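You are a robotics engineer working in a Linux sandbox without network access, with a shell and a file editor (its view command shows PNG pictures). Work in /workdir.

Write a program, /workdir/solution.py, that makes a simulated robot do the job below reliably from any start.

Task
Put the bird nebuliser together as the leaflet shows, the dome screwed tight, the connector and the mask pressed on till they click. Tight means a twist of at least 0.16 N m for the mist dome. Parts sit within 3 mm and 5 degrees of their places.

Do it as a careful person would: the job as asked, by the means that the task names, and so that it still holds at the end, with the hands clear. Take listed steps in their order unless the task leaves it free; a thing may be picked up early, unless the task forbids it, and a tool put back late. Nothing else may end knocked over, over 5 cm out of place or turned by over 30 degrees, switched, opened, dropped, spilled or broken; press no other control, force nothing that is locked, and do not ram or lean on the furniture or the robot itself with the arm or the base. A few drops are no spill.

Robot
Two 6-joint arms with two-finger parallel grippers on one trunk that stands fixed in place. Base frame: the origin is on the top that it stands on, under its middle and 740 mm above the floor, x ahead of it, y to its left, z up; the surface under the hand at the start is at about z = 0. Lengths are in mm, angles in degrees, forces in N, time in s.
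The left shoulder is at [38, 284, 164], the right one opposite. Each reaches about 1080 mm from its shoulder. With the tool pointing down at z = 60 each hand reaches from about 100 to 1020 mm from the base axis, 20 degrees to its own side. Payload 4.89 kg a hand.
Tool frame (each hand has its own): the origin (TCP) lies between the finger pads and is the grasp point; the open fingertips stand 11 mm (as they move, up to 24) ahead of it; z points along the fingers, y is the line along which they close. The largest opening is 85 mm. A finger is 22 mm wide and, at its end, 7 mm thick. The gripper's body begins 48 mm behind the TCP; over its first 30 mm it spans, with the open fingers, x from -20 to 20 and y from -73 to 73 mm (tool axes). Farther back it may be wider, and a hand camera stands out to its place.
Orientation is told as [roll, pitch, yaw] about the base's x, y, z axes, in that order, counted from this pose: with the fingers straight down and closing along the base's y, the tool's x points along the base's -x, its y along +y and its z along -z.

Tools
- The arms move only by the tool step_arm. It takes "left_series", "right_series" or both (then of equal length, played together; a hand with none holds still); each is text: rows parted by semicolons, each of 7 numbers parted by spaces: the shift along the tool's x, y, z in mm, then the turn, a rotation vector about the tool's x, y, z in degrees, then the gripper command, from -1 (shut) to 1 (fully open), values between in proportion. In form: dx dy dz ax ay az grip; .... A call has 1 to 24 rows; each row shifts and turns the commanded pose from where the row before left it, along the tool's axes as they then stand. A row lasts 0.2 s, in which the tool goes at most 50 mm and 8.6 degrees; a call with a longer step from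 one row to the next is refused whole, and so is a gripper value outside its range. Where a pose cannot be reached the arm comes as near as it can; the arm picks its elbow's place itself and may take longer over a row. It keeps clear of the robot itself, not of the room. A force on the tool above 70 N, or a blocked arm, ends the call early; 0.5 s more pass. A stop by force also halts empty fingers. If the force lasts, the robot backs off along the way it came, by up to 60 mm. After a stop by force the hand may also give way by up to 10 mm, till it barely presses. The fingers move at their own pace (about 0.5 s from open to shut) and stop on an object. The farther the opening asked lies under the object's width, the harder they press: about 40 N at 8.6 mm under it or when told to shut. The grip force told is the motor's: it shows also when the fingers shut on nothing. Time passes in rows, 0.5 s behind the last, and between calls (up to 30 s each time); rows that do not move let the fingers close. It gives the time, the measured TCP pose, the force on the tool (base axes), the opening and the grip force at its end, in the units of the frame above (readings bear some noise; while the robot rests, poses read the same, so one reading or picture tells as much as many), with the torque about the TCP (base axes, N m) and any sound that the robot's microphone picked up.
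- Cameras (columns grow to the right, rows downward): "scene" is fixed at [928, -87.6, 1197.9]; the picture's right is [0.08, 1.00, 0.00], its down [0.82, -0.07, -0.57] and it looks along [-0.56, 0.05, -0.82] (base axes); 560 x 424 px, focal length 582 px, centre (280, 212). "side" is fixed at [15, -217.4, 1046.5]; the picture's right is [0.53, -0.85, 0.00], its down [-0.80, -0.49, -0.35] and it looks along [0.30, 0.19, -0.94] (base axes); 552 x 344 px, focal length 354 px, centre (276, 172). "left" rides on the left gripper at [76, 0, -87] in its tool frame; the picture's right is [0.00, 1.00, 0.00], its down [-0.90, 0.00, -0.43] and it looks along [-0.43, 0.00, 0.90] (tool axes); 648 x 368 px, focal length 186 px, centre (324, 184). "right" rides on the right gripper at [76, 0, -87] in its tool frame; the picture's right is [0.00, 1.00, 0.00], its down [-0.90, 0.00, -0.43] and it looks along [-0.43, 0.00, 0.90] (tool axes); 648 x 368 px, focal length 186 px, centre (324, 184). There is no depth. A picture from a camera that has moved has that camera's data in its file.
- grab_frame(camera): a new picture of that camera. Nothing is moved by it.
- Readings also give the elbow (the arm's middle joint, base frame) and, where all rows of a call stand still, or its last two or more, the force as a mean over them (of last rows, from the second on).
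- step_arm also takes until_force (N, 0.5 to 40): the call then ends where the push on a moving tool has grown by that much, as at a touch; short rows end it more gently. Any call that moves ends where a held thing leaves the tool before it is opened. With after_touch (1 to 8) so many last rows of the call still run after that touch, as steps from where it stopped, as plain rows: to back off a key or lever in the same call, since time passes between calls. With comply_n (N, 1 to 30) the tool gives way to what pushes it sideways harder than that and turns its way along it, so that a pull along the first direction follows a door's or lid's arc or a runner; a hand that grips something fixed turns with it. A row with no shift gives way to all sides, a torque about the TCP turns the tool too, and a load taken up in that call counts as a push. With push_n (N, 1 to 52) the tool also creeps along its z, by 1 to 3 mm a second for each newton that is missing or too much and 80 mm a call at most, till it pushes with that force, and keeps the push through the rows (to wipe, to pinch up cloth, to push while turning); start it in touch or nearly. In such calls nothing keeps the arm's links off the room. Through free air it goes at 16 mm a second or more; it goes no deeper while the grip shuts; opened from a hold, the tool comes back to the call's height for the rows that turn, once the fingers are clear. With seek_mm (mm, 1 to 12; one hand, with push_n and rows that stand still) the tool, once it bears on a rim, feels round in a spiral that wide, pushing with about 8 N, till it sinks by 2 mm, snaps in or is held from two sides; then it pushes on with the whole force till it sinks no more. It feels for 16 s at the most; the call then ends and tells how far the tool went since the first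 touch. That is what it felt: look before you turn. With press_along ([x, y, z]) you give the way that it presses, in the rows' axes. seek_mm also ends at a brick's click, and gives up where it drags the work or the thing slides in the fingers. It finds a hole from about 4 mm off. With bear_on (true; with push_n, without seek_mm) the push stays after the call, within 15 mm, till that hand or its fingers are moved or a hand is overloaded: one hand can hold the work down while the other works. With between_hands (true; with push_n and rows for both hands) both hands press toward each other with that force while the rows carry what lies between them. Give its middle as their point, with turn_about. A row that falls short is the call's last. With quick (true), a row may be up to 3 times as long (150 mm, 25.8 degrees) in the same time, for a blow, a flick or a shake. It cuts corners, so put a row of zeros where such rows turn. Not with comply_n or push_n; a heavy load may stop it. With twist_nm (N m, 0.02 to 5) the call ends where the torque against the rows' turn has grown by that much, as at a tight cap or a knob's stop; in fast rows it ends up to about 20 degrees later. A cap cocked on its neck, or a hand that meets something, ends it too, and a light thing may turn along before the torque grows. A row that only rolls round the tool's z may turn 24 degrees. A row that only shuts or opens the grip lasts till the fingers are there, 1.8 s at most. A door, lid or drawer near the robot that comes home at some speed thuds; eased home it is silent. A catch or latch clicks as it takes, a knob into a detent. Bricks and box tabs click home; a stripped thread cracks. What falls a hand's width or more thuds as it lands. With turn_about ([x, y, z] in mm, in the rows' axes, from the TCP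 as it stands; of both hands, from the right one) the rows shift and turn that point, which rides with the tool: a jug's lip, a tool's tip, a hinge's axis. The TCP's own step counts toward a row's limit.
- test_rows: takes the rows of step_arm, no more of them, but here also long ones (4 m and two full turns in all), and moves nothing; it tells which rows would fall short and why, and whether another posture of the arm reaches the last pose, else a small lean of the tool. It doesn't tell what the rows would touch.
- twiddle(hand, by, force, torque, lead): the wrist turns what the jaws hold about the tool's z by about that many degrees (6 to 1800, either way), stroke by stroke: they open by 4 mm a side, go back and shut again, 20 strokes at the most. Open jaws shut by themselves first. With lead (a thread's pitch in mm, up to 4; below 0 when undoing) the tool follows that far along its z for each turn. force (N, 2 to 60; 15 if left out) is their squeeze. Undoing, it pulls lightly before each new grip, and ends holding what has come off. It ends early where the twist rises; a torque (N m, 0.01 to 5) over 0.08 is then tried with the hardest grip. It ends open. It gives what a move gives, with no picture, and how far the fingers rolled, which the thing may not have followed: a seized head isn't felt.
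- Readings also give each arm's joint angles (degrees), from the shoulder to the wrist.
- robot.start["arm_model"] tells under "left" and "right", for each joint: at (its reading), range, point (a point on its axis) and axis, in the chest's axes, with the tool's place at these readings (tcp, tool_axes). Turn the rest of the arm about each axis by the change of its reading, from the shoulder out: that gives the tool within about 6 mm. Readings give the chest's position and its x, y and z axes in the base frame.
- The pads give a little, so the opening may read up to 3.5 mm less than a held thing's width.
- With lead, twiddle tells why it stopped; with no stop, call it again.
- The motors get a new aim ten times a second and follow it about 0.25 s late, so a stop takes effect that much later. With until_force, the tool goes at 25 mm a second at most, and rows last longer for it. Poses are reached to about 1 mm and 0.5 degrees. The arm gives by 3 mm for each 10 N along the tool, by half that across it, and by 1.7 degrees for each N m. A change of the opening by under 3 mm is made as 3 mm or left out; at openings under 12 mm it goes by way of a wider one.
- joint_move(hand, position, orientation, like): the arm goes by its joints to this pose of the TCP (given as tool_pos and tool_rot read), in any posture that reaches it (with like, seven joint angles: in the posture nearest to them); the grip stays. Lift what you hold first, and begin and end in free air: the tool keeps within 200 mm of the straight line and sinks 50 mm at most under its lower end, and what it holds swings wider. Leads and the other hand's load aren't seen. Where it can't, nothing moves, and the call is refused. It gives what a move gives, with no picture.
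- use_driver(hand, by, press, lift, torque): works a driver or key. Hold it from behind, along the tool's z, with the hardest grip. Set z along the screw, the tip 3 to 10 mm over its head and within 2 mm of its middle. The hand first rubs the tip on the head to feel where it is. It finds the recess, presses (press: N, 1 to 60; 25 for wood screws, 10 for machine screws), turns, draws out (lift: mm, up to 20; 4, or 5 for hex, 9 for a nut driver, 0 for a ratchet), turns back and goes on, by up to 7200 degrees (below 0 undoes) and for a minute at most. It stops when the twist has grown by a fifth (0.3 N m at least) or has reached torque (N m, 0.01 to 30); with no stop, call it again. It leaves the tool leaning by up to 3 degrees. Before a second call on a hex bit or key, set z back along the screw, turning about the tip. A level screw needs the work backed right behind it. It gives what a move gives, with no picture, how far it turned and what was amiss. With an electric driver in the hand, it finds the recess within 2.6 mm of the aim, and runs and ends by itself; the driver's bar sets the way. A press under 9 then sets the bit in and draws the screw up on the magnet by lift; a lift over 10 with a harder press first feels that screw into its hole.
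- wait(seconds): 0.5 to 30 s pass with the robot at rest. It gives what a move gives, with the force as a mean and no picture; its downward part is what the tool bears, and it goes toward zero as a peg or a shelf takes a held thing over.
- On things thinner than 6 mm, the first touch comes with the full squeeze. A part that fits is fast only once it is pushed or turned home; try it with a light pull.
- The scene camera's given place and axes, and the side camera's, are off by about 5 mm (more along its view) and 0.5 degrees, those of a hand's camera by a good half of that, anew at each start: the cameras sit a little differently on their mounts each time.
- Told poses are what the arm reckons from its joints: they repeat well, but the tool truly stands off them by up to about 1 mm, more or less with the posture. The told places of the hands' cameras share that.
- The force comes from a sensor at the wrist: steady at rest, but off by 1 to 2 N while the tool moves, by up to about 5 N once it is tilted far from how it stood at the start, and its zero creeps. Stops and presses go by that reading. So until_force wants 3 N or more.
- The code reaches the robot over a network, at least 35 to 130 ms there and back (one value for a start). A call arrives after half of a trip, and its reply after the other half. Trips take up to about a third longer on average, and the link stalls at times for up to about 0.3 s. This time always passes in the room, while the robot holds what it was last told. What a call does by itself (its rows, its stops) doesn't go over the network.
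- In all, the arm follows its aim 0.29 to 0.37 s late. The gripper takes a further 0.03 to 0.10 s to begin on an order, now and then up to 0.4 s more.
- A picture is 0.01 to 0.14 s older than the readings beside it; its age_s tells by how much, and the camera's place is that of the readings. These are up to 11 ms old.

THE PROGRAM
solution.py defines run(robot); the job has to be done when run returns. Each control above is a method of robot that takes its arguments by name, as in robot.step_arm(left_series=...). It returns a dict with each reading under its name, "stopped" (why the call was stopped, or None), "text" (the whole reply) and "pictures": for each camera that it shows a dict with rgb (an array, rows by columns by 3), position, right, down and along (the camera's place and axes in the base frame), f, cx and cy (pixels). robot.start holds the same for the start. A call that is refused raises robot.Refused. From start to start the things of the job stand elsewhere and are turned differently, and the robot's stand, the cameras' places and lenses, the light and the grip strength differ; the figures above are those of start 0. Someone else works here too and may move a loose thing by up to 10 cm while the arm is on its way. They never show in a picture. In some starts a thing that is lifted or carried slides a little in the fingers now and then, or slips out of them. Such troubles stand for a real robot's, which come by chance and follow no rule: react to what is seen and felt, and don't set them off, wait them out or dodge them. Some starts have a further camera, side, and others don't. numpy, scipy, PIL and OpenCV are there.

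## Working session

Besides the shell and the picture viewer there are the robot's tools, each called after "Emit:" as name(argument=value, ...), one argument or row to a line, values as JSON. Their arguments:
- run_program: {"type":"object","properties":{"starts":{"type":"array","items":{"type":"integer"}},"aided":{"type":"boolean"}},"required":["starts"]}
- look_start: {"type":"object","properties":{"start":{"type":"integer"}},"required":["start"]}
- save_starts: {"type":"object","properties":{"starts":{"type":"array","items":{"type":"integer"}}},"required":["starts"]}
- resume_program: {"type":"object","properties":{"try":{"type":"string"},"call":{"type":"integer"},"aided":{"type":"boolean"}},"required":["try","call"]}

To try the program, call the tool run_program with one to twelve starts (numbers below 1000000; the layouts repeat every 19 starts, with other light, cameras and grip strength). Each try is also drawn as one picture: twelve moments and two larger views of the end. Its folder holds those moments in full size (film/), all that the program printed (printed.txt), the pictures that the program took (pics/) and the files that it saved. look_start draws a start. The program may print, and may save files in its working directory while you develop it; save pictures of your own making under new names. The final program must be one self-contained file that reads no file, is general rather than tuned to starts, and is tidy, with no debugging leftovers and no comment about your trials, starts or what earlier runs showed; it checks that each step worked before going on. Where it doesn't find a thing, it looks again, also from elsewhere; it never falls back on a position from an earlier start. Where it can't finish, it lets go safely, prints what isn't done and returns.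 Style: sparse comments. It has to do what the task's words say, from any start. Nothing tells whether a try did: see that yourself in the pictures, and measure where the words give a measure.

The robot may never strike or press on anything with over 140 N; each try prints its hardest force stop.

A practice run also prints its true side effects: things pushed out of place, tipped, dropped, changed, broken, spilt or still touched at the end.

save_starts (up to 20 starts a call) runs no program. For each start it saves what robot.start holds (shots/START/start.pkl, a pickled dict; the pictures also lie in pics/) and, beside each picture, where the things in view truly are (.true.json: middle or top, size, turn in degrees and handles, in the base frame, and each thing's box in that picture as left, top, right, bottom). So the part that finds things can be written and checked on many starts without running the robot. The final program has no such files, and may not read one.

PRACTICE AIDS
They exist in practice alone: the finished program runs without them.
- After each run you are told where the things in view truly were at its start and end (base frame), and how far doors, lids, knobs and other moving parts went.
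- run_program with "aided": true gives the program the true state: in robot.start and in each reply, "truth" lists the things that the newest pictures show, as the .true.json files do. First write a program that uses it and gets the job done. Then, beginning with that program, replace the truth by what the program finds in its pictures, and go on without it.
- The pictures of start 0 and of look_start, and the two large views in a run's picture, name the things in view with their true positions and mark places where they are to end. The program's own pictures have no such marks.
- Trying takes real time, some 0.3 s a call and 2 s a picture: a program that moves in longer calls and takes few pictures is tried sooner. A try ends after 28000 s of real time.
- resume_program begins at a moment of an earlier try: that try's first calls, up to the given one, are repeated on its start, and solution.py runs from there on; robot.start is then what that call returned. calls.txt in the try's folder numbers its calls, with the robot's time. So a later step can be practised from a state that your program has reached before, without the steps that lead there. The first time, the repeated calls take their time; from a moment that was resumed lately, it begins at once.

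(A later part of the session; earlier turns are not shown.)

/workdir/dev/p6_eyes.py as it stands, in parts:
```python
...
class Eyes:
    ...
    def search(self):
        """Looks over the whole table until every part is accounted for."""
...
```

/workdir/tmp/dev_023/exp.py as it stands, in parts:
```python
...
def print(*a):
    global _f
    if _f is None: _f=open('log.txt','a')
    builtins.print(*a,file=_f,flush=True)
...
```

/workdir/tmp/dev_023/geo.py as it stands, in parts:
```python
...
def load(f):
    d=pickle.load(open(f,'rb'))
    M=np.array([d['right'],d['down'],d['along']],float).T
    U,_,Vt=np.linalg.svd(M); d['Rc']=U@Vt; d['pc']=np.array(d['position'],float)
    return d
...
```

Emit:
run_program(
  starts=[38,39,40,41,42,43,44,45,46,47,48,55],
  aided=true,
)

```text
start 38: the program ran to its end; ended at 757 s after 541 calls; force stops 0; side effects: none; picture: runs/026_start38/film.png
truly, at the start (base frame, mm): medicine cup middle [428.0, 89.0, 16.0], turned 155.0 degrees; mist baffle middle [244.0, -172.0, 13.0], turned 22.0 degrees; mist dome middle [127.0, -14.0, 29.0], turned 129.0 degrees; ribbed connector middle [307.0, 281.0, 15.0], turned 25.0 degrees; beak mask middle [410.0, -330.0, 30.0], turned -117.0 degrees; leaflet middle [582.0, -63.0, 133.0], turned -91.0 degrees
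truly, at the end (base frame, mm): medicine cup middle [328.0, -40.0, 66.0], turned 139.0 degrees; mist baffle middle [328.0, -40.0, 88.0], turned 37.0 degrees; mist dome middle [328.0, -40.0, 91.0], turned -143.0 degrees; ribbed connector middle [328.0, -40.0, 140.0], turned 127.0 degrees; beak mask middle [328.0, -40.0, 181.0], turned -73.0 degrees
Trying again: the held thing left the tool.
Trying again: no clear way with the medicine cup.
Trying again: the held thing left the tool.
Trying again: the held thing left the tool.
Trying again: the held thing left the tool.
Trying again: stopped in row 8 (left hand): the held thing left the tool.
The medicine cup is in place.
The mist baffle is in place.
The mist dome is in place.
The ribbed connector is in place.
The beak mask is in place.

start 39: the program ran to its end; ended at 300 s after 224 calls; force stops 0; side effects: none; picture: runs/026_start39/film.png
truly, at the start (base frame, mm): medicine cup middle [324.0, 234.0, 16.0], turned -136.0 degrees; mist baffle middle [230.0, -64.0, 13.0], turned 15.0 degrees; mist dome middle [384.0, -37.0, 29.0], turned 74.0 degrees; ribbed connector middle [194.0, 265.0, 15.0], turned -16.0 degrees; beak mask middle [263.0, -156.0, 30.0], turned 125.0 degrees; leaflet middle [541.0, 139.0, 133.0], turned -92.0 degrees
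truly, at the end (base frame, mm): medicine cup middle [328.0, 60.0, 66.0], turned -165.0 degrees; mist baffle middle [283.0, -134.0, 13.0], turned -69.0 degrees; mist dome middle [384.0, -37.0, 29.0], turned 74.0 degrees; ribbed connector middle [194.0, 265.0, 15.0], turned -16.0 degrees; beak mask middle [261.0, -159.0, 30.0], turned 126.0 degrees
The medicine cup is in place.
Trying again: the held thing left the tool.
Trying again: no hand can get at the mist baffle.
Trying again: no hand can get at the mist baffle.
Trying again: no hand can get at the mist baffle.
Trying again: no hand can get at the mist baffle.
Trying again: no hand can get at the mist baffle.
Trying again: no hand can get at the mist baffle.
Trying again: no hand can get at the mist baffle.
Trying again: no hand can get at the mist baffle.
Trying again: no hand can get at the mist baffle.
Stopped: the mist baffle could not be fitted.
Not done: mist baffle, mist dome, ribbed connector, beak mask

start 40: the program ran to its end; ended at 545 s after 356 calls; force stops 0; side effects: none; picture: runs/026_start40/film.png
truly, at the start (base frame, mm): medicine cup middle [381.0, 181.0, 16.0], turned -77.0 degrees; mist baffle middle [357.0, -265.0, 13.0], turned 141.0 degrees; mist dome middle [289.0, -146.0, 29.0], turned -132.0 degrees; ribbed connector middle [408.0, 338.0, 15.0], turned -108.0 degrees; beak mask middle [411.0, -114.0, 30.0], turned 99.0 degrees; leaflet middle [573.0, -124.0, 133.0], turned -90.0 degrees
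truly, at the end (base frame, mm): medicine cup middle [328.0, -40.0, 66.0], turned -45.0 degrees; mist baffle middle [328.0, -40.0, 88.0], turned 171.0 degrees; mist dome middle [328.0, -40.0, 91.0], turned -147.0 degrees; ribbed connector middle [328.0, -40.0, 140.0], turned 129.0 degrees; beak mask middle [328.0, -40.0, 181.0], turned 135.0 degrees
Trying again: the medicine cup is not where it was.
The medicine cup is in place.
The mist baffle is in place.
The mist dome is in place.
Trying again: the held thing left the tool.
The ribbed connector is in place.
The beak mask is in place.

start 41: the program ran to its end; ended at 2276 s after 1907 calls; force stops 0; side effects: none; picture: runs/026_start41/film.png
truly, at the start (base frame, mm): medicine cup middle [338.0, 280.0, 16.0], turned 89.0 degrees; mist baffle middle [294.0, -146.0, 13.0], turned 107.0 degrees; mist dome middle [136.0, -177.0, 29.0], turned 0.0 degrees; ribbed connector middle [261.0, 308.0, 15.0], turned -6.0 degrees; beak mask middle [147.0, -263.0, 30.0], turned 76.0 degrees; leaflet middle [507.0, -44.0, 133.0], turned -76.0 degrees
truly, at the end (base frame, mm): medicine cup middle [278.0, 60.0, 66.0], turned 55.0 degrees; mist baffle middle [278.0, 60.0, 88.0], turned 122.0 degrees; mist dome middle [278.0, 60.0, 91.0], turned 64.0 degrees; ribbed connector middle [278.0, 60.0, 140.0], turned -134.0 degrees; beak mask middle [210.0, -174.0, 30.0], turned -46.0 degrees
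The medicine cup is in place.
The mist baffle is in place.
The mist dome is in place.
Trying again: the held thing left the tool.
Trying again: the held thing left the tool.
The ribbed connector is in place.
Trying again: stopped in row 14 (right hand): the held thing left the tool.
Trying again: the beak mask is not to be seen.
Trying again: the beak mask is not to be seen.
Trying again: the beak mask is not to be seen.
Trying again: the beak mask is not to be seen.
Trying again: the beak mask is not to be seen.
Trying again: the beak mask is not to be seen.
Trying again: the beak mask is not to be seen.
Trying again: the beak mask is not to be seen.
Trying again: the beak mask is not to be seen.
Stopped: the beak mask could not be fitted.
Not done: beak mask

start 42: the program ran to its end; ended at 692 s after 487 calls; force stops 0; side effects: none; picture: runs/026_start42/film.png
truly, at the start (base frame, mm): medicine cup middle [310.0, 183.0, 16.0], turned -20.0 degrees; mist baffle middle [392.0, -67.0, 13.0], turned -26.0 degrees; mist dome middle [352.0, -227.0, 29.0], turned 54.0 degrees; ribbed connector middle [235.0, -1.0, 15.0], turned 52.0 degrees; beak mask middle [180.0, -109.0, 30.0], turned 59.0 degrees; leaflet middle [608.0, -50.0, 133.0], turned -70.0 degrees
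truly, at the end (base frame, mm): medicine cup middle [328.0, 10.0, 66.0], turned -60.0 degrees; mist baffle middle [328.0, 10.0, 88.0], turned -101.0 degrees; mist dome middle [328.0, 10.0, 91.0], turned 117.0 degrees; ribbed connector middle [328.0, 10.0, 140.0], turned 121.0 degrees; beak mask middle [328.0, 10.0, 181.0], turned 60.0 degrees
Trying again: the medicine cup is not where it was.
Trying again: the held thing left the tool.
The medicine cup is in place.
The mist baffle is in place.
Trying again: the held thing left the tool.
Trying again: the held thing left the tool.
Trying again: the held thing left the tool.
The mist dome is in place.
The ribbed connector is in place.
The beak mask is in place.

start 43: the program ran to its end; ended at 506 s after 321 calls; force stops 0; side effects: none; picture: runs/026_start43/film.png
truly, at the start (base frame, mm): medicine cup middle [397.0, 253.0, 16.0], turned 137.0 degrees; mist baffle middle [250.0, -187.0, 13.0], turned 76.0 degrees; mist dome middle [426.0, -227.0, 29.0], turned -179.0 degrees; ribbed connector middle [298.0, 266.0, 15.0], turned -132.0 degrees; beak mask middle [300.0, -23.0, 30.0], turned 98.0 degrees; leaflet middle [610.0, 123.0, 133.0], turned -97.0 degrees
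truly, at the end (base frame, mm): medicine cup middle [328.0, 59.0, 66.0], turned 94.0 degrees; mist baffle middle [329.0, 59.0, 88.0], turned 94.0 degrees; mist dome middle [328.0, 60.0, 91.0], turned -130.0 degrees; ribbed connector middle [328.0, 60.0, 140.0], turned 140.0 degrees; beak mask middle [328.0, 60.0, 181.0], turned -17.0 degrees
Trying again: the medicine cup is not where it was.
The medicine cup is in place.
The mist baffle is in place.
The mist dome is in place.
The ribbed connector is in place.
The beak mask is in place.

start 44: the program ran to its end; ended at 1139 s after 687 calls; force stops 0; side effects: none; picture: runs/026_start44/film.png
truly, at the start (base frame, mm): medicine cup middle [187.0, 284.0, 16.0], turned 142.0 degrees; mist baffle middle [341.0, -192.0, 13.0], turned -72.0 degrees; mist dome middle [337.0, -311.0, 29.0], turned 178.0 degrees; ribbed connector middle [114.0, 133.0, 15.0], turned -38.0 degrees; beak mask middle [175.0, -196.0, 30.0], turned 36.0 degrees; leaflet middle [520.0, 18.0, 133.0], turned -89.0 degrees
truly, at the end (base frame, mm): medicine cup middle [229.0, 10.0, 66.0], turned 115.0 degrees; mist baffle middle [270.0, 179.0, 13.0], turned 43.0 degrees; mist dome middle [337.0, -311.0, 29.0], turned 178.0 degrees; ribbed connector middle [114.0, 133.0, 15.0], turned -38.0 degrees; beak mask middle [175.0, -196.0, 30.0], turned 36.0 degrees
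Trying again: the held thing left the tool.
Trying again: the held thing left the tool.
The medicine cup is in place.
Trying again: the held thing left the tool.
Trying again: the held thing left the tool.
Trying again: the mist baffle does not go in.
Trying again: the mist baffle does not go in.
Trying again: the mist baffle does not go in.
Trying again: the mist baffle does not go in.
Trying again: the mist baffle does not go in.
Trying again: the mist baffle does not go in.
Trying again: stopped in row 10 (left hand): the held thing left the tool.
Trying again: stopped in row 4 (right hand): the held thing left the tool.
Stopped: the mist baffle could not be fitted.
Not done: mist baffle, mist dome, ribbed connector, beak mask

start 45: the program ran to its end; ended at 496 s after 315 calls; force stops 0; side effects: none; picture: runs/026_start45/film.png
truly, at the start (base frame, mm): medicine cup middle [340.0, 220.0, 16.0], turned 156.0 degrees; mist baffle middle [286.0, 133.0, 13.0], turned -69.0 degrees; mist dome middle [380.0, -147.0, 29.0], turned -167.0 degrees; ribbed connector middle [219.0, 128.0, 15.0], turned 58.0 degrees; beak mask middle [165.0, -223.0, 30.0], turned 66.0 degrees; leaflet middle [545.0, -73.0, 133.0], turned -91.0 degrees; leaflet middle [898.0, -40.0, 133.0], turned 90.0 degrees
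truly, at the end (base frame, mm): medicine cup middle [278.0, -40.0, 66.0], turned 122.0 degrees; mist baffle middle [278.0, -40.0, 88.0], turned -85.0 degrees; mist dome middle [278.0, -40.0, 91.0], turned 147.0 degrees; ribbed connector middle [278.0, -40.0, 140.0], turned 147.0 degrees; beak mask middle [278.0, -40.0, 181.0], turned 156.0 degrees
The medicine cup is in place.
The mist baffle is in place.
The mist dome is in place.
Trying again: the held thing left the tool.
The ribbed connector is in place.
The beak mask is in place.

start 46: the program ran to its end; ended at 1334 s after 989 calls; force stops 0; side effects: none; picture: runs/026_start46/film.png
truly, at the start (base frame, mm): medicine cup middle [432.0, 297.0, 16.0], turned 123.0 degrees; mist baffle middle [358.0, -86.0, 13.0], turned 86.0 degrees; mist dome middle [434.0, 14.0, 29.0], turned 70.0 degrees; ribbed connector middle [434.0, 174.0, 15.0], turned 173.0 degrees; beak mask middle [424.0, -291.0, 30.0], turned 71.0 degrees; leaflet middle [611.0, 40.0, 133.0], turned -91.0 degrees
truly, at the end (base frame, mm): medicine cup middle [327.0, 60.0, 66.0], turned -22.0 degrees; mist baffle middle [328.0, 60.0, 88.0], turned 29.0 degrees; mist dome middle [328.0, 60.0, 100.0], turned -134.0 degrees; ribbed connector middle [439.0, 210.0, 15.0], turned 83.0 degrees; beak mask middle [424.0, -291.0, 30.0], turned 71.0 degrees
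Trying again: the held thing left the tool.
The medicine cup is in place.
Trying again: the held thing left the tool.
The mist baffle is in place.
Trying again: the held thing left the tool.
Trying again: the held thing left the tool.
Trying again: the mist dome is not to be seen.
Trying again: the mist dome is not to be seen.
Trying again: the mist dome is not to be seen.
Trying again: the mist dome is not where it was.
Trying again: the mist dome is not where it was.
Trying again: the mist dome is not to be seen.
Trying again: the mist dome is not where it was.
Trying again: the mist dome is not where it was.
Stopped: the mist dome could not be fitted.
Not done: mist dome, ribbed connector, beak mask

start 47: the program ran to its end; ended at 588 s after 430 calls; force stops 0; side effects: none; picture: runs/026_start47/film.png
truly, at the start (base frame, mm): medicine cup middle [290.0, 195.0, 16.0], turned -48.0 degrees; mist baffle middle [287.0, -237.0, 13.0], turned 120.0 degrees; mist dome middle [79.0, -130.0, 29.0], turned -123.0 degrees; ribbed connector middle [132.0, 218.0, 15.0], turned 5.0 degrees; beak mask middle [446.0, -315.0, 30.0], turned 164.0 degrees; leaflet middle [465.0, 141.0, 133.0], turned -94.0 degrees
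truly, at the end (base frame, mm): medicine cup middle [276.0, 8.0, 74.0], turned 178.0 degrees; mist baffle middle [287.0, -237.0, 13.0], turned 120.0 degrees; mist dome middle [79.0, -130.0, 29.0], turned -123.0 degrees; ribbed connector middle [132.0, 218.0, 15.0], turned 5.0 degrees; beak mask middle [446.0, -315.0, 30.0], turned 164.0 degrees
Trying again: the held thing left the tool.
Trying again: the medicine cup is not where it was.
Trying again: the medicine cup is not where it was.
Trying again: the held thing left the tool.
Trying again: the held thing left the tool.
Trying again: the medicine cup is not where it was.
Trying again: the held thing left the tool.
Trying again: the medicine cup is not where it was.
Trying again: the medicine cup is not where it was.
Trying again: the medicine cup is not where it was.
Stopped: the medicine cup could not be fitted.
Not done: medicine cup, mist baffle, mist dome, ribbed connector, beak mask

start 48: the program ran to its end; ended at 672 s after 446 calls; force stops 0; side effects: none; picture: runs/026_start48/film.png
truly, at the start (base frame, mm): medicine cup middle [425.0, 146.0, 16.0], turned -85.0 degrees; mist baffle middle [111.0, 1.0, 13.0], turned 52.0 degrees; mist dome middle [322.0, -186.0, 29.0], turned -163.0 degrees; ribbed connector middle [197.0, 105.0, 15.0], turned -50.0 degrees; beak mask middle [205.0, -312.0, 30.0], turned -58.0 degrees; leaflet middle [606.0, 119.0, 133.0], turned -98.0 degrees
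truly, at the end (base frame, mm): medicine cup middle [328.0, 10.0, 66.0], turned -122.0 degrees; mist baffle middle [329.0, 10.0, 88.0], turned -173.0 degrees; mist dome middle [328.0, 10.0, 91.0], turned -53.0 degrees; ribbed connector middle [328.0, 10.0, 140.0], turned 144.0 degrees; beak mask middle [328.0, 10.0, 181.0], turned 120.0 degrees
Trying again: the held thing left the tool.
The medicine cup is in place.
The mist baffle is in place.
Trying again: the held thing left the tool.
Trying again: the held thing left the tool.
Trying again: the held thing left the tool.
The mist dome is in place.
The ribbed connector is in place.
The beak mask is in place.

start 55: the program ran to its end; ended at 1310 s after 1016 calls; force stops 0; side effects: none; picture: runs/026_start55/film.png
truly, at the start (base frame, mm): medicine cup middle [91.0, 189.0, 16.0], turned -76.0 degrees; mist baffle middle [85.0, 48.0, 13.0], turned -57.0 degrees; mist dome middle [166.0, -158.0, 29.0], turned 26.0 degrees; ribbed connector middle [169.0, 232.0, 15.0], turned 63.0 degrees; beak mask middle [308.0, -91.0, 30.0], turned -61.0 degrees; leaflet middle [471.0, 61.0, 133.0], turned -90.0 degrees; leaflet middle [848.0, 10.0, 133.0], turned 90.0 degrees
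truly, at the end (base frame, mm): medicine cup middle [228.0, 10.0, 66.0], turned -164.0 degrees; mist baffle middle [228.0, 10.0, 88.0], turned -172.0 degrees; mist dome middle [228.0, 10.0, 100.0], turned -134.0 degrees; ribbed connector middle [169.0, 232.0, 15.0], turned 63.0 degrees; beak mask middle [308.0, -91.0, 30.0], turned -61.0 degrees
The medicine cup is in place.
Trying again: the held thing left the tool.
Trying again: the held thing left the tool.
Trying again: the held thing left the tool.
The mist baffle is in place.
Trying again: the held thing left the tool.
Trying again: the mist dome is not to be seen.
Trying again: the mist dome is not to be seen.
Trying again: the fingers met something on their way to the mist dome.
Trying again: the mist dome is not to be seen.
Trying again: the mist dome is not where it was.
Trying again: the mist dome is not to be seen.
Trying again: the mist dome is not where it was.
Trying again: the mist dome is not to be seen.
Trying again: the mist dome is not where it was.
Stopped: the mist dome could not be fitted.
Not done: mist dome, ribbed connector, beak mask
```

```bash
cd /workdir && python3 - <<'E'
import glob,re,pickle
for f in sorted(glob.glob('runs/026_*/log.txt')):
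    L=open(f).read().splitlines(); print('==',f[5:16])
    for i,l in enumerate(L):
        if '!!! dropped' in l or ('left the tool' in l and l.startswith('>>> Trying again: stopped')):
            name=re.search(r'dropped (.*) at',l); name=name and name[1]
            pics=[re.search(r'pic (v\d+)',m)[1] for m in L[i:i+150] if ' pic v' in m][:6]
            T={}
            for p in pics[:4]: T.update({t['name']:t for t in pickle.load(open(f.replace('log.txt',p+'.pkl'),'rb'))['truth']})
            ids=[m for m in L[i:i+150] if 'identify' in m and name and name[-6:] in m][:2]
            if name: print(' ',name[-6:],l.split(' at ')[1][:45],'->',T.get(name,{}).get('centre'),T.get(name,{}).get('tilt'),pics[0],' | '.join(m.split('TRUE')[0][20:] for m in ids))
            else: print('  natural',L[i-1][:90],pics[:1],[(t['name'][-4:],t['centre'],t['tilt']) for t in T.values() if t['tilt']>0 and 'leaf' not in t['name']])
E
```

```text
== 026_start38
  ne cup [429.2, 89.8, 119.2] [0.3, 0.1, 0.0] 0.0 -> [403.0, 117.0, 19.0] 90 v021 0.91 [402.41 117.3   19.  ] lean 90.0 dir -47  | 0.95 [403.13 116.68  19.  ] lean 90.0 dir 133 
  ne cup [433.7, 126.3, 124.7] [0.0, 0.0, 29.0] 0.0 -> [439.0, 129.0, 16.0] 0 v033 0.91 [439.38 129.53  16.  ] lean 0.0 dir 0  | 0.96 [439.24 129.41  16.  ] lean 0.0 dir 0 
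  ne cup [384.0, 26.9, 173.0] [-0.2, 0.1, -65.3] 0.0 -> [425.0, 32.0, 16.0] 0 v041 0.87 [426.04  32.76  16.  ] lean 0.0 dir 0  | 0.93 [425.57  32.38  16.  ] lean 0.0 dir 0 
  ne cup [425.5, 32.2, 66.8] [0.0, 0.1, 0.1] 0.0 -> [426.0, 35.0, 16.0] 0 v049 0.89 [426.44  35.05  16.  ] lean 0.0 dir 0  | 0.95 [425.9   34.58  16.  ] lean 0.0 dir 0 
  natural #290 t368 step l  [374.2, -8.3, 171.9] [0.0, -0.2, -20.3] F [-0.1, 0.0, 0.3] w 0.0 36.5 st ['v057'] [('dome', [127.0, -14.0, 29.0], 90), ('ctor', [307.0, 281.0, 15.0], 90)]
== 026_start39
  baffle [278.9, -2.7, 143.3] [-0.1, 0.4, 43.9] 0.0 -> [283.0, -134.0, 13.0] 0 v027 0.66 [ 282.93 -132.1    12.15] lean 0.0 dir 0  | 0.93 [ 282.48 -133.9    12.15] lean 0.0 dir 0 
== 026_start40
  nector [414.8, 327.1, 154.1] [0.0, 40.0, -108.1] 0.0 -> [453.0, 441.0, 15.0] 90 v046 0.83 [458.2  445.54  14.9 ] lean 90.0 dir 70  | 0.97 [452.35 441.29  14.9 ] lean 90.0 dir -109 
== 026_start41
  nector [317.1, 203.7, 164.5] [2.3, 8.7, -20.8] 0.0 -> [522.0, 377.0, 15.0] 90 v043 0.90 [525.89 376.34  14.9 ] lean 90.0 dir 161  | 0.96 [522.49 376.39  14.9 ] lean 90.0 dir 160 
  nector [541.2, 390.8, 138.5] [-0.1, 35.0, 160.8] 0.0 -> [672.0, 343.0, 15.0] 90 v051 0.72 [675.19 343.18  14.9 ] lean 90.0 dir 164  | 0.96 [672.95 342.95  14.9 ] lean 90.0 dir 162 
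  natural #386 t585 step r  [223.3, -165.0, 266.9] [-1.4, -4.9, -57.9] F [-0.8, -0.3, -0.9] w 0.0 30 ['v069'] [('mask', [210.0, -174.0, 30.0], 180)]
== 026_start42
  ne cup [269.1, 161.3, 122.1] [-0.3, -0.2, -26.0] 0.0 -> [263.0, 153.0, 16.0] 0 v024 0.72 [262.56 154.34  16.  ] lean 0.0 dir 0  | 0.96 [263.04 153.09  16.  ] lean 0.0 dir 0 
  t dome [352.4, -229.7, 117.0] [-0.1, 50.3, 53.6] 0.0 -> [296.0, -300.0, 37.0] 0 v044 0.66 [ 288.53 -299.43   36.8 ] lean 0.0 dir 0  | 0.90 [ 295.6  -301.27   36.8 ] lean 0.0 dir 0 
  t dome [340.4, -206.8, 221.8] [0.1, -0.1, 2.7] 0.0 -> [340.0, -207.0, 37.0] 0 v052 0.70 [ 334.89 -205.69   36.8 ] lean 0.0 dir 0  | 0.94 [ 340.48 -207.19   36.8 ] lean 0.0 dir 0 
  t dome [336.0, -17.4, 201.3] [0.0, -0.2, 38.0] 0.0 -> [442.0, -229.0, 29.0] 90 v060 0.72 [ 437.27 -232.4    29.4 ] lean 90.0 dir 160  | 0.91 [ 442.08 -229.8    29.4 ] lean 90.0 dir 158 
== 026_start43
== 026_start44
  ne cup [188.9, 281.1, 57.0] [0.1, -11.7, 135.0] 0.0 -> [179.0, 275.0, 16.0] 0 v021 0.75 [174.41 274.72  19.  ] lean 90.0 dir -88  | 0.97 [178.84 274.48  16.  ] lean 0.0 dir 0 
  ne cup [180.0, 271.8, 96.4] [-0.2, -12.1, 120.1] 0.0 -> [122.0, 288.0, 19.0] 90 v029 0.70 [122.23 285.93  19.  ] lean 90.0 dir -14  | 0.92 [121.43 287.73  19.  ] lean 90.0 dir -13 
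  baffle [340.7, -193.3, 63.3] [0.0, -0.1, 15.1] 0.0 -> None None v043 0.68 [ 344.95 -192.03   12.15] lean 180.0 dir 104 (0.7s) | 0.93 [ 341.6  -193.43   12.15] lean 0.0 dir 0 (0.6s)
  baffle [341.0, -193.1, 78.1] [0.0, -0.2, 14.8] 0.0 -> None None v051 0.68 [ 334.6  -183.65   12.15] lean 180.0 dir 88 (0.7s) | 1.00 [ 337.03 -182.37   12.15] lean 0.0 dir 0 (0.4s)
  natural #630 t1072 step l  [281.7, 135.9, 155.9] [0.2, 0.1, 42.6] F [0.1, 1.0, 0.0] w 0.0 30.6 sto ['v102'] [(' cup', [229.0, 10.0, 66.0], 180), ('dome', [337.0, -311.0, 29.0], 90), ('ctor', [114.0, 133.0, 15.0], 90)]
  natural #675 t1131 step r  [284.5, 111.1, 146.8] [0.0, -0.4, 85.6] F [0.3, -0.1, 0.6] w 0.0 30.5 s [] []
== 026_start45
  nector [242.4, 126.9, 202.4] [-17.5, 33.0, 25.7] 0.0 -> [369.0, 203.0, 15.0] 90 v040 0.89 [368.54 203.33  14.9 ] lean 90.0 dir 36  | 0.97 [369.58 202.85  14.9 ] lean 90.0 dir 36 
== 026_start46
  ne cup [345.1, 81.7, 170.5] [0.1, 0.1, -33.9] 0.0 -> [401.0, 277.0, 19.0] 90 v021 0.85 [401.06 278.46  19.  ] lean 90.0 dir 98  | 0.91 [399.81 277.11  19.  ] lean 90.0 dir 98 
  baffle [357.1, -62.2, 135.7] [-0.2, 0.0, 32.6] 0.0 -> [348.0, -53.0, 13.0] 0 v035 0.85 [348.88 -51.75  12.15] lean 0.0 dir 0  | 0.98 [348.32 -51.98  12.15] lean 0.0 dir 0 
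  t dome [465.6, 46.7, 151.3] [-14.1, 30.1, 53.9] 0.0 -> [458.0, -1.0, 29.0] 90 v049 0.87 [459.1  -0.5  29.4] lean 90.0 dir 66  | 0.87 [458.45  -1.    29.4 ] lean 90.0 dir 66 
  t dome [320.5, 54.1, 144.2] [-0.7, -59.6, 40.0] 21.6 -> [328.0, 60.0, 100.0] 0 v058 0.71 [329.31  60.24  86.8 ] lean 0.0 dir 0  | 0.64 [327.3   58.31  86.8 ] lean 0.0 dir 0 
== 026_start47
  ne cup [276.2, 12.5, 121.6] [0.1, 2.3, -43.9] 0.0 -> [277.0, 11.0, 78.0] 93 v022 0.76 [278.79   5.33  69.  ] lean 90.0 dir 133  | 0.75 [277.64  16.19  69.  ] lean 90.0 dir -48 
  ne cup [271.9, 6.6, 196.8] [0.3, -62.9, 39.7] 0.0 -> [307.0, 94.0, 66.0] 0 v036 0.96 [307.9   93.37  66.  ] lean 0.0 dir 0  | 0.92 [307.11  94.02  66.  ] lean 0.0 dir 0 
  ne cup [288.4, 30.5, 128.0] [0.1, 0.4, -8.0] 0.0 -> [266.0, 58.0, 66.0] 0 v044 0.93 [266.53  57.4   66.  ] lean 0.0 dir 0  | 0.93 [266.65  56.9   66.  ] lean 180.0 dir 97 
  ne cup [282.7, 14.0, 121.8] [0.0, -1.0, 10.9] 0.0 -> [276.0, 8.0, 74.0] 30 v056 0.83 [275.3    5.68  69.  ] lean 90.0 dir -102  | 0.69 [279.48   3.76  69.  ] lean 90.0 dir 111 
== 026_start48
  ne cup [425.0, 145.8, 171.2] [0.0, 0.1, 0.1] 0.0 -> [416.0, 120.0, 16.0] 0 v021 0.78 [420.37 117.77  16.  ] lean 0.0 dir 0  | 0.89 [416.48 119.79  16.  ] lean 0.0 dir 0 
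  t dome [331.5, -184.5, 93.2] [-0.2, 5.1, 16.2] 0.0 -> [330.0, -185.0, 29.0] 90 v041 0.77 [ 325.55 -185.41   29.4 ] lean 90.0 dir -166  | 0.91 [ 328.87 -184.92   29.4 ] lean 90.0 dir -166 
  t dome [340.1, -185.5, 76.9] [-0.5, 4.8, 14.3] 24.1 -> [361.0, -291.0, 29.0] 90 v049 0.75 [ 355.37 -291.31   29.4 ] lean 90.0 dir -166  | 0.91 [ 360.14 -291.13   29.4 ] lean 90.0 dir -166 
  t dome [366.7, -289.2, 79.1] [0.0, -5.0, 14.1] 0.0 -> [437.0, -263.0, 37.0] 0 v057 0.73 [ 432.6  -264.86   36.8 ] lean 0.0 dir 0  | 0.89 [ 436.43 -262.32   36.8 ] lean 0.0 dir 0 
== 026_start55
  baffle [92.2, 51.3, 101.6] [-0.1, -12.0, -135.0] 0.0 -> [64.0, 45.0, 13.0] 0 v027 0.93 [65.26 45.44 12.15] lean 0.0 dir 0  | 0.94 [64.22 45.29 12.15] lean 0.0 dir 0 
  baffle [71.6, 134.3, 177.4] [0.1, -19.7, -105.1] 0.0 -> [106.0, 204.0, 13.0] 0 v035 0.99 [106.16 203.92  12.15] lean 0.0 dir 0  | 1.00 [106.83 203.69  12.15] lean 0.0 dir 0 
  baffle [104.0, 201.3, 93.6] [0.2, -11.9, 59.9] 0.0 -> [115.0, 201.0, 13.0] 0 v043 0.98 [115.35 200.87  12.15] lean 0.0 dir 0  | 1.00 [116.06 200.94  12.15] lean 0.0 dir 0 
  t dome [222.5, 4.3, 146.8] [0.2, -39.8, 44.9] 21.9 -> [228.0, 10.0, 100.0] 0 v058 0.71 [229.37  10.79  86.8 ] lean 0.0 dir 0  | 0.63 [228.41   8.86  86.8 ] lean 0.0 dir 0 
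```

```bash
cd /workdir; ls; ls dev tmp | head -100; wc -l dev/p*.py
```

```text
dev
pics
runs
shots
solution.py
start0
tmp
dev:
__pycache__
ba0.py
basic.py
brief.sh
build.py
cal0_left.npy
cal0_right.npy
ed.py
exp.py
geo.py
geo2.py
last.sh
layouts.pkl
load.py
mc.py
mont.py
p1_base.py
p2_see.py
p3_arm.py
p4_rig.py
p5_plan.py
p6_eyes.py
p7_job.py
side_ortho.py
spy.py

tmp:
T.pkl
a.png
b.png
c.png
col.py
dev_023
drop.py
final_024.py
mc_base.txt
mc_drop.txt
mc_move.txt
o1
o2
pole.py
probe.py
probe_all.pkl
scenes0.png
scenes1.png
sheet.py
sides.png
t.py
t1.py
t2.py
t3.py
t4.py
t5.py
tab.py
  160 dev/p1_base.py
  362 dev/p2_see.py
  156 dev/p3_arm.py
  165 dev/p4_rig.py
  199 dev/p5_plan.py
  136 dev/p6_eyes.py
  293 dev/p7_job.py
 1471 total
```

```bash
cd /workdir; cat dev/p1_base.py dev/p3_arm.py
```

```text
"""Assembles the bird nebuliser: cup, baffle, dome (screwed), connector and mask (clicked on)."""
import contextlib
import functools
import itertools
import math
from dataclasses import dataclass, field, replace

import cv2
import numpy as np
from scipy import ndimage
from scipy.optimize import least_squares
from scipy.spatial.transform import Rotation

X, Y, Z = np.eye(3)
DOWN = np.diag([-1.0, 1.0, -1.0])
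HANDS = ("left", "right")
SIDE = {"left": 1, "right": -1}
OTHER = {"left": "right", "right": "left"}


class Trouble(Exception):
    """A step did not work; the caller may look again and retry."""


def unit(v):
    v = np.asarray(v, float)
    return v / np.maximum(np.linalg.norm(v, axis=-1, keepdims=True), 1e-9)


def spin(axis, degrees):
    return Rotation.from_rotvec(unit(axis) * math.radians(degrees)).as_matrix()


def angle(a, b):
    return math.degrees(math.acos(np.clip(unit(a) @ unit(b), -1, 1)))


def swing(a, b):
    """The least rotation that takes direction a to direction b."""
    axis = np.cross(a, b)
    if np.linalg.norm(axis) < 1e-9:
        axis = across(a)[0]
    return spin(axis, angle(a, b))


def across(axis):
    u = unit(np.cross(axis, Y if abs(axis[1]) < 0.9 else X))
    return u, np.cross(axis, u)


def heading(degrees):
    return np.array([math.cos(math.radians(degrees)), math.sin(math.radians(degrees)), 0.0])


@dataclass
class Pose:
    p: np.ndarray
    R: np.ndarray

    def __matmul__(self, other):
        if isinstance(other, Pose):
            return Pose(self.p + self.R @ other.p, self.R @ other.R)
        return np.asarray(other) @ self.R.T + self.p

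    def inv(self):
        return Pose(-self.R.T @ self.p, self.R.T)

    def shifted(self, by):
        return Pose(self.p + by, self.R)

    def turned(self, R, about):
        return Pose(about + R @ (self.p - about), R @ self.R)

    def angle_to(self, other):
        return math.degrees(math.acos(np.clip(((self.R * other.R).sum() - 1) / 2, -1, 1)))

    def toward(self, other, share):
        turn = Rotation.from_matrix(self.R.T @ other.R).as_rotvec()
        return Pose(self.p + share * (other.p - self.p),
                    self.R @ Rotation.from_rotvec(share * turn).as_matrix())

    @property
    def axis(self):
        return self.R[:, 2]


def upright(p, axis=Z):
    return Pose(np.array(p, float), swing(Z, axis))


def pointing_down(p, yaw=0.0, pitch=0.0):
    return Pose(np.array(p, float), spin(Z, yaw) @ spin(Y, pitch) @ DOWN)


# ---------------------------------------------------------------- the kit, in mm

RING = np.array([heading(a) for a in range(0, 360, 10)])


@dataclass(frozen=True)
class Part:
    name: str
    bands: tuple    # convex stretches from the bottom up, each as (radius, height) circles
    tint: str       # the colour that it is found by
    tones: tuple    # how strongly each band shows that colour
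    grips: tuple    # width, lowest and highest level of stretches for the pads; the first one seats it
    seat: float     # level of its bottom when assembled,
    start: float    # when it is set in but not yet fastened,
    mouth: float    # and where it first meets what takes it
    rests: tuple    # leans of its axis in which it can lie still
    window: tuple = None    # an opening in one end: its radius, outer and inner level, and tone

    @property
    def circles(self):
        return np.array([circle for band in self.bands for circle in band], float)

    @property
    def length(self):
        return self.circles[:, 1].max()

    @property
    def radius(self):
        return self.circles[:, 0].max()

    def middle(self, pose):
        return pose @ (self.length / 2 * Z)

    def lowest(self, pose):
        r, h = self.circles.T
        up = pose.axis[2]
        return pose.p[2] + (h * up - r * math.sqrt(max(1 - up * up, 0))).min()

    def resting(self, spot, axis, level=0.0):
        """Its pose with its middle over the spot and its lowest point at the level."""
        pose = upright(np.array([spot[0], spot[1], 0.0]) - self.length / 2 * axis, axis)
        return pose.shifted((level - self.lowest(pose)) * Z)

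    def points(self):
        return np.concatenate([r * RING[::4] + h * Z for r, h in self.circles])


CUP = Part("medicine cup", (((18, 0), (19, 1.3), (19, 32)),),
           "orange", (1,), ((38, 17, 32), (38, 0, 32)), 50, 50, 65.3, (0, 90, 180))
BAFFLE = Part("mist baffle", (((14, 0), (15.3, 2), (15.3, 6.3)), ((19, 6.3), (19, 10.6)), ((9, 10.6), (9, 24.3))),
              "green", (1, 1, 1), ((17.5, 12.5, 24.5), (38, 0, 10.5)), 75, 75, 82, (0, 126, 180))
DOME = Part("mist dome", (((29.2, 0), (29.4, 15)), ((28.3, 15), (28.5, 44), (14.4, 56.5), (14.4, 58)),
                          ((10.9, 58), (10.9, 72.3), (10, 73.6))),
            "sky", (1, 0.5, 0.5), ((57, 12, 44), (22, 60, 73)), 54, 62.6, 65.6, (0, 90, 122), (27, 0, 0, 0.5))
CONNECTOR = Part("ribbed connector", (((14.9, 0), (14.8, 40.5), (11, 43)), ((11, 43), (11, 54.5), (10, 56))),
                 "blue", (1, 1), ((30, 10, 41), (22, 44, 56)), 112, 120, 128, (0, 90, 180))
MASK = Part("beak mask", (((15, 0), (15, 20)), ((15, 20), (28, 50), (28, 53.6)), ((28.9, 53.6), (28.9, 57.3))),
            "black", (0, 0, 1), ((57.5, 42, 58), (30, 0, 18)), 152, 153.5, 167, (0, 76, 180), (10.9, 57.3, 53.8, 0))
PARTS = (CUP, BAFFLE, DOME, CONNECTOR, MASK)

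DECK = 50.0
NECK_RADIUS = 25.0
CASE = ((-59, -53, 0), (59, 104, DECK))
SHEET_UP = np.array([0.5, 0.0, 0.866])
TABLE = ((-150, -690), (800, 690))


# ---------------------------------------------------------------- arms and clearance

class Arm:
    """Kinematics of one six-joint arm, elbow up; the left one mirrors the right."""
    UPPER, FORE, OFFSET, WRIST, TOOL = 425.0, 392.0, 134.0, 100.0, 242.0

    def __init__(self, start, hand):
        model = start["arm_model"][hand]
        self.flip = np.array([1.0, -1.0 if hand == "left" else 1.0, 1.0])
        self.base = (np.array(start["chest position"]) + model["point"][0]) * self.flip
        limits = np.delete(np.array(model["range"]), 2, axis=0)
        self.low, self.high = limits[:, 0] + 3, limits[:, 1] - 3
        self.low[4], self.high[4] = 12, 168

    def joints(self, pose, limited=True):
        x, z = pose.R[:, 0] * self.flip, pose.axis * self.flip
        c = pose.p * self.flip - self.TOOL * z - self.base
        radius = math.hypot(c[0], c[1])
        q1 = math.atan2(c[1], c[0]) - math.asin(self.OFFSET / max(radius, self.OFFSET))
        out = heading(math.degrees(q1))
        side = np.cross(Z, out)
        q5 = math.acos(np.clip(z @ side, -1, 1))
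        pitch = math.atan2(-z @ out, -z[2])
        r, h = c @ out - self.WRIST * math.cos(pitch), c[2] + self.WRIST * math.sin(pitch)
        bend = (r * r + h * h - self.UPPER ** 2 - self.FORE ** 2) / (2 * self.UPPER * self.FORE)
        q3 = math.acos(np.clip(bend, -1, 1))
        q2 = math.atan2(r, h) - math.atan2(self.FORE * math.sin(q3), self.UPPER + self.FORE * bend)
        d = math.cos(pitch) * out - math.sin(pitch) * Z
        q6 = math.atan2(x @ np.cross(d, z), -x @ d)
        q = np.degrees([q1, q2, q3, q2 + q3 - pitch, q5, q6])
        reaches = radius > self.OFFSET + 20 and abs(bend) < 0.97 and (q > self.low).all() and (q < self.high).all()
        return q if reaches or not limited else None

    def chain(self, qs):
        """Tool places, tool axes and the links as (end, end, radius) for rows of joint angles."""
        q1, q2, q3, q4, q5, q6 = np.radians(np.atleast_2d(qs)).T[:, :, None]
        out = np.cos(q1) * X + np.sin(q1) * Y
        side = np.cross(Z, out)
        elbow = self.base + self.UPPER * (np.sin(q2) * out + np.cos(q2) * Z)
        fore = np.sin(q2 + q3) * out + np.cos(q2 + q3) * Z
        wrist = elbow + self.FORE * fore
        pitch = q2 + q3 - q4
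        d = np.cos(pitch) * out - np.sin(pitch) * Z
        z = np.cos(q5) * side - np.sin(q5) * (np.sin(pitch) * out + np.cos(pitch) * Z)
        x = np.sin(q6) * np.cross(d, z) - np.cos(q6) * d
        knee = wrist + self.OFFSET * side
        centre = knee + self.WRIST * d
        base = self.base + 0 * out
        links = [(base * [1, 1, 0], base, 72), (base, base + 150 * side, 62),
                 (base + 138 * side, elbow + 138 * side, 52), (elbow + 150 * side, elbow, 60),
                 (elbow + 7 * side, wrist + 7 * side, 43), (wrist - 10 * side, knee, 43),
                 (knee - 20 * d, centre, 42), (centre - 28 * z, centre + 100 * z, 41),
                 (wrist, wrist + 55 * fore, 45)]
        x, z = x * self.flip, z * self.flip
        return ((centre * self.flip + self.TOOL * z), np.stack([x, np.cross(z, x), z], axis=-1),
                [(a * self.flip, b * self.flip, r) for a, b, r in links])


def tip_reach(opening):
    """How far the fingertips stand ahead of the TCP."""
    return float(np.interp(opening, [0, 20, 40, 60, 75, 85], [24.4, 24.2, 22.6, 19.2, 15.0, 11.0]))


def hand_boxes(opening):
    tip, pad = tip_reach(opening), opening / 2
    boxes = [((-20, -32, -104), (20, 32, -48)), ((-54, -20, -120), (-28, 20, -83)),
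             ((64, -22, -117), (100, 22, -83)), ((36, -10, -126), (66, 10, -104))]
    for s in (-1, 1):
        boxes += [((-11, s * pad, tip - 12), (11, s * (pad + 8), tip)),
                  ((-11, s * pad, tip - 38), (11, s * (pad + 14), tip - 8)),
                  ((-18, s * (pad + 2), tip - 56), (18, s * (pad + 32), tip - 39)),
                  ((-18, s * 30, -94), (18, s * max(66, pad + 28), tip - 62))]
    return [(np.array(a, float), np.array(b, float)) for a, b in boxes]


@functools.lru_cache(maxsize=64)
def hand_points(opening):
    """Points over the gripper and its camera, in the tool's frame."""
    points = []
    for a, b in hand_boxes(opening):
        counts = np.ceil(abs(b - a) / 16).astype(int) + 1
        grid = np.array(list(np.ndindex(*counts)))
        rim = ((grid == 0) | (grid == counts - 1)).sum(1) >= 2
        points.append(a + (b - a) * grid[rim] / (counts - 1))
    points.append([38 * heading(a) - h * Z for a in range(0, 360, 30) for h in (104, 125)])
    return np.concatenate(points)


def rod(a, b, radius):
    a, b = np.array(a, float), np.array(b, float)

    def distance(points):
        v, d = points - a, b - a
        t = np.clip((v * d).sum(-1) / (d * d).sum(-1), 0, 1)
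        return np.linalg.norm(v - t[..., None] * d, axis=-1) - radius
    return distance


def outside(excess):
    return np.linalg.norm(np.maximum(excess, 0), axis=-1) + np.minimum(excess.max(-1), 0)


def block(pose, low, high):
    back, low, high = pose.inv(), np.array(low), np.array(high)
    return lambda points: outside(abs(back @ points - (low + high) / 2) - (high - low) / 2)


def drum(pose, radius, low, high):
    def distance(points):
        v = points - pose.p
        h = v @ pose.axis
        r = np.sqrt(np.maximum((v * v).sum(-1) - h * h, 0))
        return outside(np.stack([r - radius, abs(h - (low + high) / 2) - (high - low) / 2], -1))
    return distance


def stand(pose):
    """The leaflet on its stand; the pose is the middle of the sheet's lower edge."""
    box, lean = block(pose, (0, -212, 0), (195, 212, 268)), pose.R @ unit(np.cross(SHEET_UP, Y))
    return lambda points: np.maximum(box(points), (points - pose.p) @ lean)


SHYNESS = (30, 24, 28, 0, 0)    # how far the robot keeps from its own first links
ORIGIN = upright([0, 0, 0])
MAST = [drum(ORIGIN, 50, 0, 85), block(ORIGIN, (-112, -31, 80), (77, 31, 104)),
        rod((0, 0, 100), (-225, 0, 1100), 20)]


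def clearance(arm, qs, tool_points, solids, floor=0.0):
    """The least gap between the arm, at each of these joint angles, and anything else; exact up to 30 mm."""
    p, R, links = arm.chain(qs)
    hand = tool_points @ R.transpose(0, 2, 1) + p[:, None]
    middle = (tool_points.min(0) + tool_points.max(0)) / 2
    middles, size = p + R @ middle, np.linalg.norm(tool_points - middle, axis=1).max()
    balls, radii, counts = [], [], [0]
    for a, b, r in links[5:] + links[2:5]:
        shares = np.linspace(0, 1, 2 + int(np.linalg.norm(b[0] - a[0]) / 35))[:, None]
        balls.append(a[:, None] + shares * (b - a)[:, None])
        radii += [r] * len(shares)
        counts.append(len(radii))
    balls, radii, wrist = np.concatenate(balls, axis=1), np.array(radii), slice(counts[3])
    gap = np.minimum(hand[..., 2].min(1), (balls[..., 2] - radii).min(1)) - floor
    for solid in solids:
        gap = np.minimum(gap, (solid(balls) - radii).min(1))
        near = solid(middles) < size + 30
        if near.any():
            gap[near] = np.minimum(gap[near], solid(hand[near]).min(1))
    for i, (a, b, r) in enumerate(links[:5]):
        r += SHYNESS[i]
        if i < 4:
            gap = np.minimum(gap, (rod(a[:, None], b[:, None], r)(balls[:, wrist]) - radii[wrist]).min(1))
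        near = rod(a, b, r)(middles) < size + 30
        if near.any():
            gap[near] = np.minimum(gap[near], rod(a[near, None], b[near, None], r)(hand[near]).min(1))
    return gap
```

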